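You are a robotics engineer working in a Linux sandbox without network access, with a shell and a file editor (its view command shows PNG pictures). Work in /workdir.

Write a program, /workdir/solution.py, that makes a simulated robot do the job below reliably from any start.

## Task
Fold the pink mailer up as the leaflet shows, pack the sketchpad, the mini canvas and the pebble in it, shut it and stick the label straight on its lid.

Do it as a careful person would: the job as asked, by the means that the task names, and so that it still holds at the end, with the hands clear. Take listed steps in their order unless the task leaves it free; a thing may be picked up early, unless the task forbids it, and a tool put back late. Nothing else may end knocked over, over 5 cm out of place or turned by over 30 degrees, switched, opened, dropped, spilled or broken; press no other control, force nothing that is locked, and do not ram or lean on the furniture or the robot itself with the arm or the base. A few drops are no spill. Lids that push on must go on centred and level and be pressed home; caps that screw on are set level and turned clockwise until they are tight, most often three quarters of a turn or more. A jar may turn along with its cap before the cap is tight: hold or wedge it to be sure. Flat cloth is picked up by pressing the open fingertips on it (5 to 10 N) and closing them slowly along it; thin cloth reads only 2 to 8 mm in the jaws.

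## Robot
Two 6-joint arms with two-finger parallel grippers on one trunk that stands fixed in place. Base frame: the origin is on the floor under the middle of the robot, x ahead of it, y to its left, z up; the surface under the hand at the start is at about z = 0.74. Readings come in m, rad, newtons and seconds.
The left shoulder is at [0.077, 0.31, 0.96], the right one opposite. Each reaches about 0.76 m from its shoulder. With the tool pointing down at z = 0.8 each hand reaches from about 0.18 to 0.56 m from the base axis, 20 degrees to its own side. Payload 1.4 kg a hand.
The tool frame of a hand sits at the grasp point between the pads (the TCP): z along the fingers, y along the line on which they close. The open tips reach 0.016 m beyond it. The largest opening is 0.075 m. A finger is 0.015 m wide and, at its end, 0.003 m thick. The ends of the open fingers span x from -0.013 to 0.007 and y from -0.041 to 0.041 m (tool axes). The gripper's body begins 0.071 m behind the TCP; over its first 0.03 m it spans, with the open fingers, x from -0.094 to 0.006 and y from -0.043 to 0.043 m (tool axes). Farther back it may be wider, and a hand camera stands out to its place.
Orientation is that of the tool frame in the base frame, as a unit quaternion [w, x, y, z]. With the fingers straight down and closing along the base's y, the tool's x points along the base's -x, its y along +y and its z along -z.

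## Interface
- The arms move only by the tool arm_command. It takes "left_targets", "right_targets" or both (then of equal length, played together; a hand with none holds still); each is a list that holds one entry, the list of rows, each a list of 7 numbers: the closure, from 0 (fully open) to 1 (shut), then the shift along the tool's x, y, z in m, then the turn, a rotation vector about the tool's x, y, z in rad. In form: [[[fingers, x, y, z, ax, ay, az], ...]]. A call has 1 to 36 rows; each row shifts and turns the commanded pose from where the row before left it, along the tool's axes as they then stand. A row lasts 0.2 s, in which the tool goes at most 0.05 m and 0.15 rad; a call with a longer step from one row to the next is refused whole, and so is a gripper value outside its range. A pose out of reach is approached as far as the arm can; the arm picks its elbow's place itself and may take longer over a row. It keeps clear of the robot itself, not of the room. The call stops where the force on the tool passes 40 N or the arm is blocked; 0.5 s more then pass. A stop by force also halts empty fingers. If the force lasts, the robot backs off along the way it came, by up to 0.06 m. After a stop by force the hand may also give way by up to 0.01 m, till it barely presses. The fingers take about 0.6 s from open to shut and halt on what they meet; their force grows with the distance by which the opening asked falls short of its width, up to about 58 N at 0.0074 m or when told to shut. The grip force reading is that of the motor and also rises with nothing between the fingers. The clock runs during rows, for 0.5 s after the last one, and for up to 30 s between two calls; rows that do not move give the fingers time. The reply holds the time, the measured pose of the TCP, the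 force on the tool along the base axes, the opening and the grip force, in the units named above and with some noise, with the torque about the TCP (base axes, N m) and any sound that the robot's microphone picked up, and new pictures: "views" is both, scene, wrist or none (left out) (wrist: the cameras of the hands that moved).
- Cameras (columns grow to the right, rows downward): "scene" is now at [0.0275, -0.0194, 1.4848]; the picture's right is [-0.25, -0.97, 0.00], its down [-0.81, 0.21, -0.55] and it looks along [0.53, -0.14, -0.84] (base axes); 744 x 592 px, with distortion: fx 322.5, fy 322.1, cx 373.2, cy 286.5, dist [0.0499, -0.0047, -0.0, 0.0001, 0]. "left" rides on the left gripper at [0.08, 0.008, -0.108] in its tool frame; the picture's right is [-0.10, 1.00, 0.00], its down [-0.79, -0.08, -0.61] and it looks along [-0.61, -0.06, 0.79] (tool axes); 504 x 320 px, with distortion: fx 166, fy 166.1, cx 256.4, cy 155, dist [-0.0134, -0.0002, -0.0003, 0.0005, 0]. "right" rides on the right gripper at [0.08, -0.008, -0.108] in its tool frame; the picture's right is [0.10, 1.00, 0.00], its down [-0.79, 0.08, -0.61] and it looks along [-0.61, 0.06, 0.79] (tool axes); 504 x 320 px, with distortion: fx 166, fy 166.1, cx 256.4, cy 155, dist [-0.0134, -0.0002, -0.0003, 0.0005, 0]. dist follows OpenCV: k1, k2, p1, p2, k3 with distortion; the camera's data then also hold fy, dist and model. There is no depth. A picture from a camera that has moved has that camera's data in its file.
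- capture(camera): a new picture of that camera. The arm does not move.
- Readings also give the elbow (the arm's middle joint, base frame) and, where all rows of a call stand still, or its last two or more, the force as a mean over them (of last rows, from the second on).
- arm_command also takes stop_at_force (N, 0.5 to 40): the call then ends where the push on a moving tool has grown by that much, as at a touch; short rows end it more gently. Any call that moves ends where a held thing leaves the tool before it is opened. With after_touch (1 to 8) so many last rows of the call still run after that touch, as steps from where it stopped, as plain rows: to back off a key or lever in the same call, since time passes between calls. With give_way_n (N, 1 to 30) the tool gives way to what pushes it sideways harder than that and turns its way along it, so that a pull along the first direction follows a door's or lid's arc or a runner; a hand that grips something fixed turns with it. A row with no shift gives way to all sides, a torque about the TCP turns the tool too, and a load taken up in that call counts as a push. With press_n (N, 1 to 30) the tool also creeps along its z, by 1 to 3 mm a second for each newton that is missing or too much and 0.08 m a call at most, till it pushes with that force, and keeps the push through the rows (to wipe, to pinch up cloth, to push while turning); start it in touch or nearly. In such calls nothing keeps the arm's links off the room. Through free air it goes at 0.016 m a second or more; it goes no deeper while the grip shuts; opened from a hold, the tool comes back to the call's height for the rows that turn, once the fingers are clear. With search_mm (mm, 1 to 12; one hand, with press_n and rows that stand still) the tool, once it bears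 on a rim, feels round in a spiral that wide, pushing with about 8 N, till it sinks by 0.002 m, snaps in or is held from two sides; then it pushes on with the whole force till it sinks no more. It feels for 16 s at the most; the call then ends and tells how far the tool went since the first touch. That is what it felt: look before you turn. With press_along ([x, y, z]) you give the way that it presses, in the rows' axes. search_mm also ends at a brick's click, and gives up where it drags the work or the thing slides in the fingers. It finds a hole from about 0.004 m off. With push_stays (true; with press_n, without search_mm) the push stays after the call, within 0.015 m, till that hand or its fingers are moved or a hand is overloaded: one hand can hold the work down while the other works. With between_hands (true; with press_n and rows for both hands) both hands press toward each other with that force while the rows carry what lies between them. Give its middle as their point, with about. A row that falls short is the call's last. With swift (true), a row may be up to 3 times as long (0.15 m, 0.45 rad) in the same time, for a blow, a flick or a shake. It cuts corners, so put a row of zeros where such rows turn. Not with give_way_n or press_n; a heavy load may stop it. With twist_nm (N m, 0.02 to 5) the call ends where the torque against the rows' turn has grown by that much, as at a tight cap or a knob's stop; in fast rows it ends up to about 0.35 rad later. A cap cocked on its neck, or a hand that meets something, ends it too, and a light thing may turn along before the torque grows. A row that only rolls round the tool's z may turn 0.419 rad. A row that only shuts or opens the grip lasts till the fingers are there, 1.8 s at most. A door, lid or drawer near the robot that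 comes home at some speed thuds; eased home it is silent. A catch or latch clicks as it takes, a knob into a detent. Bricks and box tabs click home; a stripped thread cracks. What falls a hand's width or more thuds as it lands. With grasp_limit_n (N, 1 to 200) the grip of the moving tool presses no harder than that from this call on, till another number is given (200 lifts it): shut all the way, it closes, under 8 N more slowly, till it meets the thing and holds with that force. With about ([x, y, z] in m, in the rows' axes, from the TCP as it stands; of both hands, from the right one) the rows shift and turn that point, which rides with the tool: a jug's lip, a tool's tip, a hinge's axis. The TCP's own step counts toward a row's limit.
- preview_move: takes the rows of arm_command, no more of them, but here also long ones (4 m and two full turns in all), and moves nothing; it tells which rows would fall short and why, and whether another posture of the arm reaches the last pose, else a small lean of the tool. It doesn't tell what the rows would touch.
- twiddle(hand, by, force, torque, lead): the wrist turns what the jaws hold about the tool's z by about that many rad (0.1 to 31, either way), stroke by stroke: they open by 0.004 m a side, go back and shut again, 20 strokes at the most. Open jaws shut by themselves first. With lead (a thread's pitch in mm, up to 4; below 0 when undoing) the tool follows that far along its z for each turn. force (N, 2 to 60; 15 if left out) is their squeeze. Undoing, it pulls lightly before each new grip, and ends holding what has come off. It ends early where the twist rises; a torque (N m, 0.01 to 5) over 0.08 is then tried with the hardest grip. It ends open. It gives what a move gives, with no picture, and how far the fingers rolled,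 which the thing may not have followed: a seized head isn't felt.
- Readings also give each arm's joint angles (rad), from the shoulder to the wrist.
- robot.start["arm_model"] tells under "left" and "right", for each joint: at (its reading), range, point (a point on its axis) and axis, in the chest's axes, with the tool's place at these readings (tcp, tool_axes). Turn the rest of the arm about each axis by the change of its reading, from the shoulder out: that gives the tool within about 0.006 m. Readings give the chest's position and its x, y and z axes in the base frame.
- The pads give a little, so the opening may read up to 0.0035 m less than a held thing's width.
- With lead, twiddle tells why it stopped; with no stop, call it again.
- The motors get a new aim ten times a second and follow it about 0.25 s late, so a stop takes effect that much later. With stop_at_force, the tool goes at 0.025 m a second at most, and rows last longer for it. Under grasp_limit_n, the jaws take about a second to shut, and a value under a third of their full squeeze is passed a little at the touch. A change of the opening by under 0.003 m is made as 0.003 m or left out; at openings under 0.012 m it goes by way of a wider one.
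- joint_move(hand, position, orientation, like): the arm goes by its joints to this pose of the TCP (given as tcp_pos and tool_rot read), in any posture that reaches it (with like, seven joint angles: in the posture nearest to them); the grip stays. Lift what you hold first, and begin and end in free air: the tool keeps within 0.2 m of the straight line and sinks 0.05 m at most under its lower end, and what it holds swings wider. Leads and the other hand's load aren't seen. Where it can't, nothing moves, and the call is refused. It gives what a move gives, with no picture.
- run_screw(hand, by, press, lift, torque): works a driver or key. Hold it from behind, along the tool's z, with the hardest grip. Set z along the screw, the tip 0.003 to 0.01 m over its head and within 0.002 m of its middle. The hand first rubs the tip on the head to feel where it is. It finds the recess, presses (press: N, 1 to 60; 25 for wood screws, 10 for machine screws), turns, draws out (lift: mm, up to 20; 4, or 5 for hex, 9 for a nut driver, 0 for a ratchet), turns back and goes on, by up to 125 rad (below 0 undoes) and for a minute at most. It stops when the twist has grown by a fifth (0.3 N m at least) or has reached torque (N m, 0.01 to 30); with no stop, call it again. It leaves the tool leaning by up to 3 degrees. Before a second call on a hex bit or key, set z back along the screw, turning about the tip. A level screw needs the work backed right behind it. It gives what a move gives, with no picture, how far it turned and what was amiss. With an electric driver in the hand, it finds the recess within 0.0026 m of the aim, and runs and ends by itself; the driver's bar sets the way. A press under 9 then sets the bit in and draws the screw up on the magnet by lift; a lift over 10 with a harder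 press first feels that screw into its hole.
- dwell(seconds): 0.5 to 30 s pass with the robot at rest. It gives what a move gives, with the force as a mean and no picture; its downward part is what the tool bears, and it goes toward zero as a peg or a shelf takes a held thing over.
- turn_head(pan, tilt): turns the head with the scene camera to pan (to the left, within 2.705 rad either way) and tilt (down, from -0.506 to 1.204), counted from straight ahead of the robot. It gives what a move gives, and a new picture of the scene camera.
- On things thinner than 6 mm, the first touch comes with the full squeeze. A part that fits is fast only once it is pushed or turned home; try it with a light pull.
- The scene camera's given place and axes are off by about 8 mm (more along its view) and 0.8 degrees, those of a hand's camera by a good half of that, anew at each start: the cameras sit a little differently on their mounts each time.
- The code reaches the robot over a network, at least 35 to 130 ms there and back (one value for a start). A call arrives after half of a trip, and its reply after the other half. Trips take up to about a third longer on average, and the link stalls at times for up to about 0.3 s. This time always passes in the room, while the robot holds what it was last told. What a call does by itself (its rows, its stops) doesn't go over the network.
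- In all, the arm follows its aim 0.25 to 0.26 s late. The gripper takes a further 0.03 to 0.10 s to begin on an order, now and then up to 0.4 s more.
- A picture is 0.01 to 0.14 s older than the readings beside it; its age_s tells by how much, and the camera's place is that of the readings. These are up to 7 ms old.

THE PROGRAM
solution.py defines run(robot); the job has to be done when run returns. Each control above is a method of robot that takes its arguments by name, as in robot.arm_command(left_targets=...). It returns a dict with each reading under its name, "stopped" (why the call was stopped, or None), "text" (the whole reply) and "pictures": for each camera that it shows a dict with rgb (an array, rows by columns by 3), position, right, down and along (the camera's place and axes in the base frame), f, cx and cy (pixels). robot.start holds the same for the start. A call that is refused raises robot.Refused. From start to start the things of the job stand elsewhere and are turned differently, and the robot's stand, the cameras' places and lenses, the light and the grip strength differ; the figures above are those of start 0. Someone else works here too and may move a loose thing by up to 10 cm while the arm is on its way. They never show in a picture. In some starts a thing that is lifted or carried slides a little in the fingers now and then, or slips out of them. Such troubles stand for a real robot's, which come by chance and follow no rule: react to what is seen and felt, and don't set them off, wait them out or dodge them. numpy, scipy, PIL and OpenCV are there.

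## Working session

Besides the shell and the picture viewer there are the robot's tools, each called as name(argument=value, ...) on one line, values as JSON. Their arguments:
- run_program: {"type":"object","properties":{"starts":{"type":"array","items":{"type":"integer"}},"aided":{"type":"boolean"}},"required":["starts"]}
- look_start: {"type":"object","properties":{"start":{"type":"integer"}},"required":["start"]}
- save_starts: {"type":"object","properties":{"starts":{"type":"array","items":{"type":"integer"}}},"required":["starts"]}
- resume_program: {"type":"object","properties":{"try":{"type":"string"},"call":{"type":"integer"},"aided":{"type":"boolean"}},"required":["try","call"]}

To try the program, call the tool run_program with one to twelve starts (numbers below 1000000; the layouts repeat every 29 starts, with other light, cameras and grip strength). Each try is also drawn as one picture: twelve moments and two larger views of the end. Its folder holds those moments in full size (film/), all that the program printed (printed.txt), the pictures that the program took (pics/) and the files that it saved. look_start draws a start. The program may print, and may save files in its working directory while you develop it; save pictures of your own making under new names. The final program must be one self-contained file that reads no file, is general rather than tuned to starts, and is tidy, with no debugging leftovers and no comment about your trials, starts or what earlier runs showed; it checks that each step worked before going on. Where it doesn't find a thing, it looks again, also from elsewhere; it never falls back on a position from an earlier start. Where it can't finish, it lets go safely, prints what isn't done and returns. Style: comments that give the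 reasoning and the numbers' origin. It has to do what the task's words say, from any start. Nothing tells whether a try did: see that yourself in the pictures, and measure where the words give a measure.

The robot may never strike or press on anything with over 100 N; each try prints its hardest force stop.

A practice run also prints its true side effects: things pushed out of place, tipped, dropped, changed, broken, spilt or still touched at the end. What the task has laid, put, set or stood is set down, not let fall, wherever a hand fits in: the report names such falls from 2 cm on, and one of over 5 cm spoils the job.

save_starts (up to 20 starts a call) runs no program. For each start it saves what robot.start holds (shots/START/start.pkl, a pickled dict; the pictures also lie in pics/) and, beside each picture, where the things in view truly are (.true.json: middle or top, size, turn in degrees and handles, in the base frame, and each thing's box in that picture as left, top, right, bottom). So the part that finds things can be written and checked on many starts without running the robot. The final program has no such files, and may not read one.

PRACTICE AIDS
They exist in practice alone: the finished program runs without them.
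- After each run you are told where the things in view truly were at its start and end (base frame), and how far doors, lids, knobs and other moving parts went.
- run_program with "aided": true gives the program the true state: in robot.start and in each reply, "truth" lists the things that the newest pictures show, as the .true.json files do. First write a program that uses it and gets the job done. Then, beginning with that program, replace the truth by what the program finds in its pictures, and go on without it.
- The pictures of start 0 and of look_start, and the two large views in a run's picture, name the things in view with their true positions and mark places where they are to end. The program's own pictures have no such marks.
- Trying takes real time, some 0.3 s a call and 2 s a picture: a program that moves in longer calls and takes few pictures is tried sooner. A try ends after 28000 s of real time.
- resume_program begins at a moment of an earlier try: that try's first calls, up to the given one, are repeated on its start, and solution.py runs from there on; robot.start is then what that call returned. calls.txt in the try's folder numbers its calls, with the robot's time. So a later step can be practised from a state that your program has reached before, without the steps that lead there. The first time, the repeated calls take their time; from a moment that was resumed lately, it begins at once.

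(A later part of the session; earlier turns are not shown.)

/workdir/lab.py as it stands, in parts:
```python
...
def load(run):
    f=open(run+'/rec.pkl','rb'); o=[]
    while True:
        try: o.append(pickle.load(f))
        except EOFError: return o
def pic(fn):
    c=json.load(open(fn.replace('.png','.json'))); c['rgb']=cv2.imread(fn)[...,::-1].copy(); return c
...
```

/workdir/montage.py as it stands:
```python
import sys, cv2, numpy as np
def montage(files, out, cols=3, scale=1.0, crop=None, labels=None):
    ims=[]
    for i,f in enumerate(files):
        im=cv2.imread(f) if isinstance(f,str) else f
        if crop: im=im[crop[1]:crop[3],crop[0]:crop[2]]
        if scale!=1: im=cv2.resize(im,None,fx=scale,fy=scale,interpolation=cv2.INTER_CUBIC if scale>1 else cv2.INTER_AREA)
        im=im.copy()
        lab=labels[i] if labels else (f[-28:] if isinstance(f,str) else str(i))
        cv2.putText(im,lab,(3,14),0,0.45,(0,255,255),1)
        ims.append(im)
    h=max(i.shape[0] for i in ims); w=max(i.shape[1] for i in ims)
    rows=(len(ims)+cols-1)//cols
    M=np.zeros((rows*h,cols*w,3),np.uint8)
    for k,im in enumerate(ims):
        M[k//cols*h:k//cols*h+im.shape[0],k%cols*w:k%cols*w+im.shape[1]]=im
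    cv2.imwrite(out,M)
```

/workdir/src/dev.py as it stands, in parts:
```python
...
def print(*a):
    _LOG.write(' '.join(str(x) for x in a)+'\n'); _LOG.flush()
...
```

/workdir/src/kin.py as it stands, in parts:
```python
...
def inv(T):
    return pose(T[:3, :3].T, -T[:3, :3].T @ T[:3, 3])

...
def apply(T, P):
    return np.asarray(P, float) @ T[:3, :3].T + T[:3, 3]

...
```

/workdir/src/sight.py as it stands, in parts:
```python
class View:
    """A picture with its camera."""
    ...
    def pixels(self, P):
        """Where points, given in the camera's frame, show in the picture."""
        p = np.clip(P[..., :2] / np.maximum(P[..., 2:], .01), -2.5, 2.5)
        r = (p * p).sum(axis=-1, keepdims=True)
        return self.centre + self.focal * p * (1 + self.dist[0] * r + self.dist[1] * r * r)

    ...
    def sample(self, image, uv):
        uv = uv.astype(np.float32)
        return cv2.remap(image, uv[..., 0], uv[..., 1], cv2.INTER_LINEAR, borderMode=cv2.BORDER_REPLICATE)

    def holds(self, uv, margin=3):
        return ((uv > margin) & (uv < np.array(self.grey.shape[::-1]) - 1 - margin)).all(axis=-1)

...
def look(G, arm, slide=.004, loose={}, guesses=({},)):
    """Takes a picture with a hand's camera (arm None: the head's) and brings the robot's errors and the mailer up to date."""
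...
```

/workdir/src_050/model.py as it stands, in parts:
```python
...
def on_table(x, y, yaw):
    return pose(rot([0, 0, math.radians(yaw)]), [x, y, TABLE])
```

```bash
cd /workdir
cat > t7.py <<'E'
from lab import *
ims=[]
for i in (0,3,5,7,10,15,18,12):
    T={t['name']:t for c in('scene','left','right') for t in json.load(open(f'shots/{i}/pics/000_{c}.true.json'))['things']}
    l=T['label']; F=on_table(*l['centre'][:2],l['yaw'])
    X,Y=np.meshgrid(np.arange(-.12,.12,.00125),np.arange(.13,-.3,-.00125))
    for c in ('scene','left'):
        v=View(pic(f'shots/{i}/pics/000_{c}.png')); uv=v.pixels(apply(inv(v.pose)@F,np.stack([X,Y,X*0+.022],-1)))
        ims.append((v.sample(v.rgb,uv)*v.holds(uv)[...,None]).astype(np.uint8)[...,::-1])
    if i in(0,7): print({n:(np.round(apply(inv(F),T[n]['centre'])*1000).tolist(),T[n]['yaw']-l['yaw']) for n in('sketchpad','mini canvas','pebble')})
montage(ims,'m1.png',8)
r=load('runs/051_start7')
print({t['name']:(t['centre'],t.get('size'),t.get('yaw')) for n,k,d in r for t in d.get('truth') or [] if 'pink' not in t['name']})
E
python3 t7.py
```

```text
{'sketchpad': ([0.0, -213.0, 14.0], 88.0), 'mini canvas': ([-40.0, -131.0, 14.0], 4.0), 'pebble': ([40.0, -131.0, 15.0], 180.0)}
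{'sketchpad': ([-0.0, -212.0, 14.0], 88.0), 'mini canvas': ([-41.0, -130.0, 14.0], 4.0), 'pebble': ([40.0, -130.0, 15.0], 180.0)}
{'sketchpad': ([0.45, 0.383, 0.754], [0.052, 0.073, 0.016], -40.0), 'mini canvas': ([0.376, -0.146, 0.751], [0.05, 0.05, 0.016], -131.0), 'pebble': ([0.569, 0.271, 0.755], [0.052, 0.052, 0.018], 38.0), 'label': ([0.616, 0.251, 0.82], [0.06, 0.085, 0.0], -129.0), 'folded white t-shirt': ([0.437, -0.57, 0.771], [0.189, 0.229, 0.021], -89.0), 'folded teal t-shirt': ([0.447, -0.565, 0.75], [0.189, 0.229, 0.021], -91.0), 'small grey board': ([0.56, 0.294, 0.743], [0.15, 0.35, 0.006], -128.0), 'label feeder': ([0.647, 0.226, 0.783], [0.12, 0.118, 0.075], -129.0)}
```

View /workdir/m1.png

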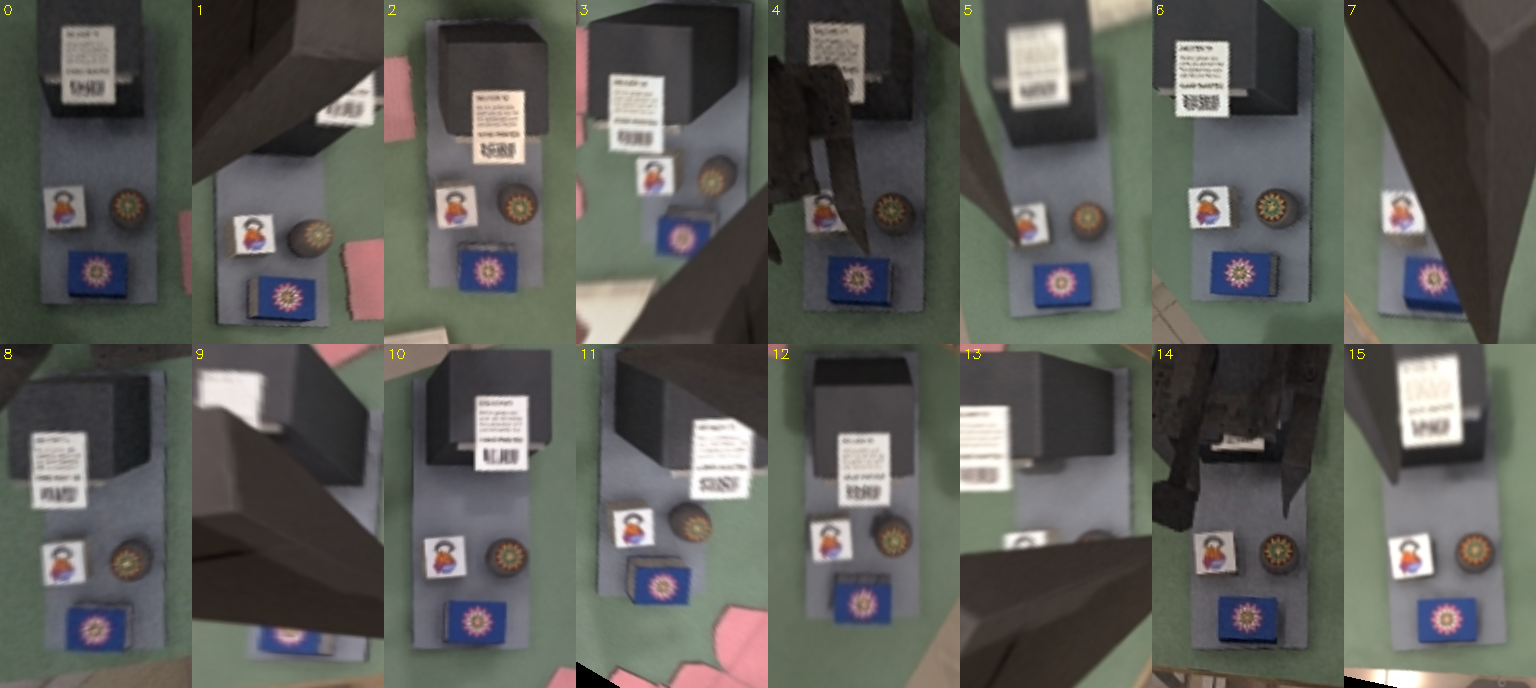

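```bash
cd /workdir && ls && wc -l src/*.py exp.py
```

```text
__pycache__
an1.py
an2.py
an3.py
an4.py
avg.npy
cams.pkl
coll.pkl
d.sh
dry.py
exp.py
exp_030.py
f2.py
f3.py
f4.py
f5.py
f6.py
f7.py
f8.py
feas.py
fits.pkl
gen_prev.py
lab.py
last.py
lg.sh
log.txt
m1.png
m2.png
marks.pkl
mk.sh
montage.py
pics
prev.pkl
prev_data.py
rec.pkl
runs
shots
solution.py
src
src_050
start0
t1.py
t2.py
t3.py
t4.py
t5.py
t6.py
t7.py
topview.py
trace.pkl
vis.py
  107 src/dev.py
   37 src/exp_fold.py
  274 src/fold.py
  229 src/fold_047.py
  263 src/fold_049.py
   78 src/kin.py
   66 src/model.py
  260 src/motion.py
  128 src/shut.py
  240 src/sight.py
   31 exp.py
 1713 total
```

```bash
cd /workdir && cat src/kin.py src/motion.py
```

```text
import collections
import math
import re
import numpy as np
import cv2
from scipy.spatial.transform import Rotation as Rot

def unit(v):
    v = np.asarray(v, float)
    return v / np.linalg.norm(v)

def rot(v):
    return cv2.Rodrigues(np.asarray(v, float))[0]

def rotvec(R):
    return Rot.from_matrix(R).as_rotvec()

def pose(R=None, p=(0, 0, 0)):
    T = np.eye(4)
    if R is not None:
        T[:3, :3] = R
    T[:3, 3] = p
    return T

def inv(T):
    return pose(T[:3, :3].T, -T[:3, :3].T @ T[:3, 3])

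def shift(x):
    return pose(rot(x[3:6]), x[:3])

def apply(T, P):
    return np.asarray(P, float) @ T[:3, :3].T + T[:3, 3]

def axes(z, x=None, y=None):
    z = unit(z)
    if x is not None:
        x = unit(np.asarray(x, float) - z * np.dot(x, z)); y = np.cross(z, x)
    else:
        y = unit(np.asarray(y, float) - z * np.dot(y, z)); x = np.cross(y, z)
    return np.column_stack([x, y, z])

class Chain:
    USED = [0, 1, 3, 4, 5, 6]
    def __init__(self, m, chest):
        self.at = np.array(m['at'])[self.USED]
        self.lim = np.array(m['range'])[self.USED]
        self.pt = apply(chest, np.array(m['point'])[self.USED])
        self.ax = np.array(m['axis'])[self.USED] @ chest[:3, :3].T
        self.ax /= np.linalg.norm(self.ax, axis=1)[:, None]
        A = np.array(m['tool_axes']).T
        self.T0 = chest @ pose(axes(A[:, 2], x=A[:, 0]), m['tcp'])
    def fk(self, q, full=False):
        T = np.eye(4); pts = []; axs = []
        for a, p, d in zip(self.ax, self.pt, q - self.at):
            pts.append(T[:3, :3] @ p + T[:3, 3]); axs.append(T[:3, :3] @ a)
            R = rot(a * d)
            T = T @ pose(R, p - R @ p)
        T = T @ self.T0
        return (T, np.array(pts), np.array(axs)) if full else T
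    def jac(self, q):
        T, pts, axs = self.fk(q, True)
        return T, np.vstack([np.cross(axs, T[:3, 3] - pts).T, axs.T])
    def ik(self, G, q, n=40):
        q = np.array(q, float)
        W = np.array([1, 1, 1, .2, .2, .2])
        for _ in range(n):
            T, J = self.jac(q)
            e = np.r_[G[:3, 3] - T[:3, 3], cv2.Rodrigues(G[:3, :3] @ T[:3, :3].T)[0].ravel()] * W
            if np.linalg.norm(e) < 2e-5: break
            J = J * W[:, None]
            d = J.T @ np.linalg.solve(J @ J.T + (1e-5 + .05 * e @ e) * np.eye(6), e)
            q = np.clip(q + d * min(1, .5 / np.abs(d).max()), self.lim[:, 0], self.lim[:, 1])
        return q, np.linalg.norm(e)

def sin(a): return math.sin(math.radians(a))
def cos(a): return math.cos(math.radians(a))
def polar(r, a):
    return np.array([r * cos(a), r * sin(a)])

class Unreachable(Exception):
    pass

STIFF = np.array([80., 80., 80., 10., 10., 10.])
DEAD = np.array([.004, .011, .009, .005, .007, .006])
OPEN = 0.075
TIP = np.array([.001, 0, .016])
HAND = np.array([[-.044, 0, -.166], [-.044, 0, -.125], [-.044, 0, -.085], [.08, 0, -.108], [-.022, 0, -.04], [-.003, 0, 0]])
BALLS = np.array([.06, .05, .04, .063, .047, .044, .047, .05, .022, .03, .006])

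def read_pose(r, side):
    w, x, y, z = r[side + '_tool_rot']
    return pose(Rot.from_quat([x, y, z, w]).as_matrix(), r[side + '_tcp_pos'])

def between(A, B, u):
    return pose(A[:3, :3] @ rot(u * rotvec(A[:3, :3].T @ B[:3, :3])), A[:3, 3] + u * (B[:3, 3] - A[:3, 3]))

def steps(A, B, shift, turn):
    return max(1, math.ceil(np.linalg.norm(B[:3, 3] - A[:3, 3]) / shift - 1e-6),
               math.ceil(np.linalg.norm(rotvec(A[:3, :3].T @ B[:3, :3])) / turn - 1e-6))

class Way:
    """A waypoint: the pose of one point of the hand, the jaws' opening and the force wanted there."""
    def __init__(self, tip, at, grip, push=(0, 0, 0), speed=0.2, turn=0.65, wait=0):
        self.tip, self.at, self.grip = tip, np.asarray(at, float), grip
        self.push, self.speed, self.turn, self.wait, self.rows = np.asarray(push, float), speed, turn, wait, None

    @property
    def tcp(self):
        return self.tip @ pose(p=-self.at)

def way(F, tip, cam, lean=(0, 0), finger=None, gap=OPEN, grip=None, push=(0, 0, 0), back=0, **pace):
    lx, ly = np.radians(lean)
    R = rot([0, lx, 0]) @ rot([-ly, 0, 0]) @ axes([0, 0, -1], x=cam)
    side = 0 if finger is None else np.sign(R[:, 1] @ finger)
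    return Way(F @ pose(R, tip), TIP + [0, side * gap / 2, -back], gap if grip is None else grip,
               F[:3, :3] @ np.asarray(push, float), **pace)

def pair(F, a, b, cam, lean, share=0, grip=None, push=(0, 0, 0), **pace):
    """The waypoint with one fingertip at a and the other at b; the push acts at that share of the way from a to b."""
    a, b = np.asarray(a, float), np.asarray(b, float)
    gap, line = np.linalg.norm(b - a), unit(b - a)
    R = axes(np.cross(line, cam) * -np.sign(np.cross(line, cam)[2]), x=np.cross(np.cross(line, cam), line))
    R = R @ rot([0, -np.radians(np.dot(lean, unit(np.r_[R[:2, 0], 0]))), 0])
    return Way(F @ pose(R, a + share * (b - a)), TIP + [0, (share - .5) * gap * np.sign(R[:, 1] @ line), 0],
               gap if grip is None else grip, F[:3, :3] @ np.asarray(push, float), **pace)

class Arm:
    """One arm. Poses are where the hand really is, as far as that is known; only cmd is in the motors' own terms."""
    def __init__(self, side, start):
        self.side = side
        chest = pose(np.array(start['chest axes']).T, start['chest position'])
        self.motors, self.chain = (Chain(start['arm_model'][side], chest) for _ in range(2))
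        self.mount, self.offsets = mount_of(start, side), []
        self.read(start)
        self.rebase(self.T, self.q, self.opening)

    def error(self, q):
        return inv(self.motors.fk(q)) @ self.chain.fk(q)

    def read(self, r):
        self.q = np.array(r[self.side + '_joint angles'])[Chain.USED]
        self.T = read_pose(r, self.side) @ self.error(self.q)
        self.force = np.array(r[self.side + '_force'])
        self.opening = r[self.side + '_opening']
        self.squeeze = r[self.side + '_finger_force']

    def rebase(self, T, q, grip):
        self.cmd, self.grip, self.q_aim, self.lead = T @ inv(self.error(q)), grip, q.copy(), np.zeros(6)
        self.aim = Way(T @ pose(p=TIP), TIP, grip)

    def row(self, grip, goal):
        step = inv(self.cmd) @ goal
        self.grip, self.cmd = grip, goal
        return [float(np.clip(1 - grip / OPEN, 0, 1))] + step[:3, 3].tolist() + rotvec(step[:3, :3]).tolist()

    def resume(self, queue):
        """The rest of a move that was stopped, led in from where the hand has been left."""
        (grip, goal), self.cmd = queue[0], self.T @ inv(self.error(self.q))
        count = steps(self.cmd, goal, .03, .12)
        return [(grip, between(self.cmd, goal, (k + 1) / count)) for k in range(count)] + queue[1:]

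    def correct(self, change):
        """Takes in what a picture has told: six offsets of the joints, then a shift and a turn of the hand (tool axes)."""
        now, aim = (inv(self.chain.fk(q)) for q in (self.q, self.q_aim))
        self.chain.at, self.chain.T0 = self.chain.at - change[:6], self.chain.T0 @ shift(change[6:])
        self.T = self.T @ now @ self.chain.fk(self.q)
        self.aim.tip = self.aim.tcp @ aim @ self.chain.fk(self.q_aim) @ pose(p=self.aim.at)

    def solve(self, T, q):
        q, miss = self.chain.ik(T, q)
        if miss > 5e-4:
            raise Unreachable('%s hand: %s' % (self.side, np.round(T[:3, 3], 3)))
        return q

    def posture(self, T):
        """Joint angles for T with the elbow up and the wrist unflipped."""
        q = self.chain.at
        for u in (.33, .67):
            q, _ = self.chain.ik(between(self.chain.T0, T, u), q, 6)
        return self.solve(T, q)

    def balls(self, q):
        """Centres of the balls (radii BALLS) that stand for forearm, wrist, gripper and camera."""
        T, p, _ = self.chain.fk(q, True)
        return np.vstack([p[2], (2 * p[2] + p[3]) / 3, (p[2] + 2 * p[3]) / 3, p[3], p[4], apply(T, HAND)])

    def body_gap(self, q):
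        P = self.balls(q)[3:]
        P[:, 1] = -abs(P[:, 1])
        shelf = np.linalg.norm(np.maximum(0, np.maximum([-1, -.461, .847] - P, P - [.201, .461, .86])), axis=1)
        return (shelf - [.063, .047, .044, .047, .009, -.002, .018, -.01]).min()

    def give(self, q, at, push):
        """How far the joints yield (rad) when the tool point at pushes with push."""
        T, J = self.chain.jac(q)
        return (np.cross(J[3:].T, T[:3, :3] @ at) + J[:3].T) @ push / STIFF

    def check(self, w, q, other):
        q = self.solve(w.tcp, q)
        qc = q + self.give(q, w.at, w.push)
        if min((qc - self.chain.lim[:, 0]).min(), (self.chain.lim[:, 1] - qc).min()) < .04:
            raise Unreachable('joint limit')
        if self.body_gap(qc) < .008:
            raise Unreachable('trunk')
        for joints in (q, qc):
            apart = np.linalg.norm(self.balls(joints)[:, None] - other.balls(other.q_aim)[None], axis=2)
            if (apart - BALLS[:, None] - BALLS).min() < .005:
                raise Unreachable('other arm')
        return q

    def plan(self, ways):
        """-> list of (opening, commanded pose), and the state at the end."""
        out, q, last, A, grip = [], self.q_aim, self.cmd, self.aim, self.aim.grip
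        lead = np.clip(self.lead + 2 * (q - self.q), -DEAD, DEAD)
        for B in ways:
            n = B.rows or max(min(steps(T, B.tip, B.speed * .2, B.turn * .2) for T in (A.tip, A.tcp @ pose(p=B.at))),
                    math.ceil(abs(B.grip - A.grip) / .03), math.ceil(np.linalg.norm(B.push - A.push) / 8))
            for u in np.arange(1, n + 1) / n:
                T = between(A.tip, B.tip, u) @ pose(p=-(A.at + u * (B.at - A.at)))
                q1 = self.solve(T, q)
                lead = np.clip(lead + 3 * (q1 - q), -DEAD, DEAD)
                q = q1
                give = self.give(q, A.at + u * (B.at - A.at), A.push + u * (B.push - A.push))
                qc = np.clip(q + lead + give, self.chain.lim[:, 0] + .01, self.chain.lim[:, 1] - .01)
                C = self.motors.fk(qc)
                g = A.grip + u * (B.grip - A.grip)
                if u == 1 or min(abs(g - grip), abs(g - B.grip)) >= .004:
                    grip = g
                m = steps(last, C, .048, .145)
                out += [(grip, between(last, C, (k + 1) / m)) for k in range(m)]
                last = C
            out += [out[-1]] * B.wait
            A = B
        return out, (A, q, lead)

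class Rig:
    def __init__(self, robot):
        self.robot = robot
        self.reply = robot.start
        self.rehearsing = False
        self.left, self.right = Arm('left', robot.start), Arm('right', robot.start)
        self.arms = (self.left, self.right)
        self.doubt, self.scene_error = np.diag(DOUBT ** 2), np.eye(4)

    def note(self, r):
        self.reply = r
        for a in self.arms:
            a.read(r)
        return r

    def play(self, moves, squeeze=None):
        plans = {arm: arm.plan(ways) for arm, ways in moves.items()}
        queues = {arm: rows for arm, (rows, _) in plans.items()}
        while queues:
            count = min(36, max(map(len, queues.values())))
            kw = {'grasp_limit_n': squeeze} if squeeze and len(queues) == 1 else {}
            for a, queue in queues.items():
                kw[a.side + '_targets'] = [[a.row(*step) for step in (queue + queue[-1:] * count)[:count]]]
            r = self.note(self.robot.arm_command(**kw))
            # Card that slides out from between the pads ends a call as a lost grip does, and both hands stop pushing.
            slipped = re.search(r'row (\d+).*left the tool', r['stopped'] or '')
            if slipped:
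                print('SLIP')
                queues = {a: a.resume(queues.get(a, [])[int(slipped[1]):] or [(a.grip, a.cmd)]) for a in self.arms}
            elif r['stopped'] or 'out of reach' in r['text']:
                for a in self.arms if r['stopped'] else queues:
                    a.rebase(a.T, a.q, a.grip)
                for arm in moves: trace(self, arm)
                raise Unreachable(r['stopped'] or r['text'][r['text'].index('out of reach'):][:160])
            else:
                queues = {a: queue[count:] for a, queue in queues.items() if queue[count:]}
        for arm, (_, state) in plans.items():
            arm.aim, arm.q_aim, arm.lead = state
            trace(self, arm)

    def other(self, arm):
        return self.left if arm is self.right else self.right

    def feasible(self, step, *args):
        """Goes through a step without moving, and tells whether all its waypoints are within reach."""
        saved = [(a.q_aim, a.opening, a.aim) for a in self.arms], self.rehearsing, self.box.place.copy(), dict(self.box.angle)
        self.rehearsing = True
        try:
            step(self, *args)
            return True
        except Unreachable as e:
            self.why = str(e)
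            return False
        finally:
            for a, state in zip(self.arms, saved[0]):
                a.q_aim, a.opening, a.aim = state
            self.rehearsing, self.box.place, self.box.angle = saved[1:]

    def first(self, step, options):
        """Carries a step out with the first of the argument lists that is within reach."""
        for args in options:
            if self.feasible(step, *args):
                if not self.rehearsing: print(step.__name__, [a.side if isinstance(a, Arm) else a for a in args])
                return step(self, *args)
            if self.robot.fake and not self.rehearsing: print('  no', [a for a in args if not isinstance(a, Arm)], self.why)
        raise Unreachable(step.__name__ + ': ' + self.why)

    def move(self, arm, *ways, squeeze=None):
        if self.rehearsing:
            for w in ways:
                arm.q_aim, arm.opening, arm.aim = arm.check(w, arm.q_aim, self.other(arm)), 2 * abs(w.at[1]), w
            return
        self.play({arm: ways}, squeeze)

    def together(self, *pairs, rows=3):
        """Both hands go through their waypoints, given as (left, right), in step."""
        for both in pairs:
            for arm, w in zip(self.arms, both):
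                w.rows = rows
                if self.rehearsing:
                    self.move(arm, w)
        if not self.rehearsing:
            self.play(dict(zip(self.arms, zip(*pairs))))

    def clasp(self, arm, opening, squeeze=200):
        """Moves the jaws alone; such a row lasts till they are there."""
        if not self.rehearsing:
            self.note(self.robot.arm_command(grasp_limit_n=squeeze, **{arm.side + '_targets': [[arm.row(opening, arm.cmd)]]}))
            arm.aim.grip = opening
            trace(self, arm)

    def jump(self, arm, W):
        T = W.tcp
        if self.rehearsing:
            arm.q_aim, arm.aim = arm.check(W, arm.posture(T), self.other(arm)), W
            return
        q = arm.posture(T)
        told = arm.motors.fk(q)
        x, y, z, w = Rot.from_matrix(told[:3, :3]).as_quat()
        self.note(self.robot.joint_move(hand=arm.side, position=told[:3, 3].tolist(), orientation=[w, x, y, z],
                                        like=np.insert(q, 2, 0).tolist()))
        arm.rebase(T, q, arm.aim.grip)
        trace(self, arm)
```

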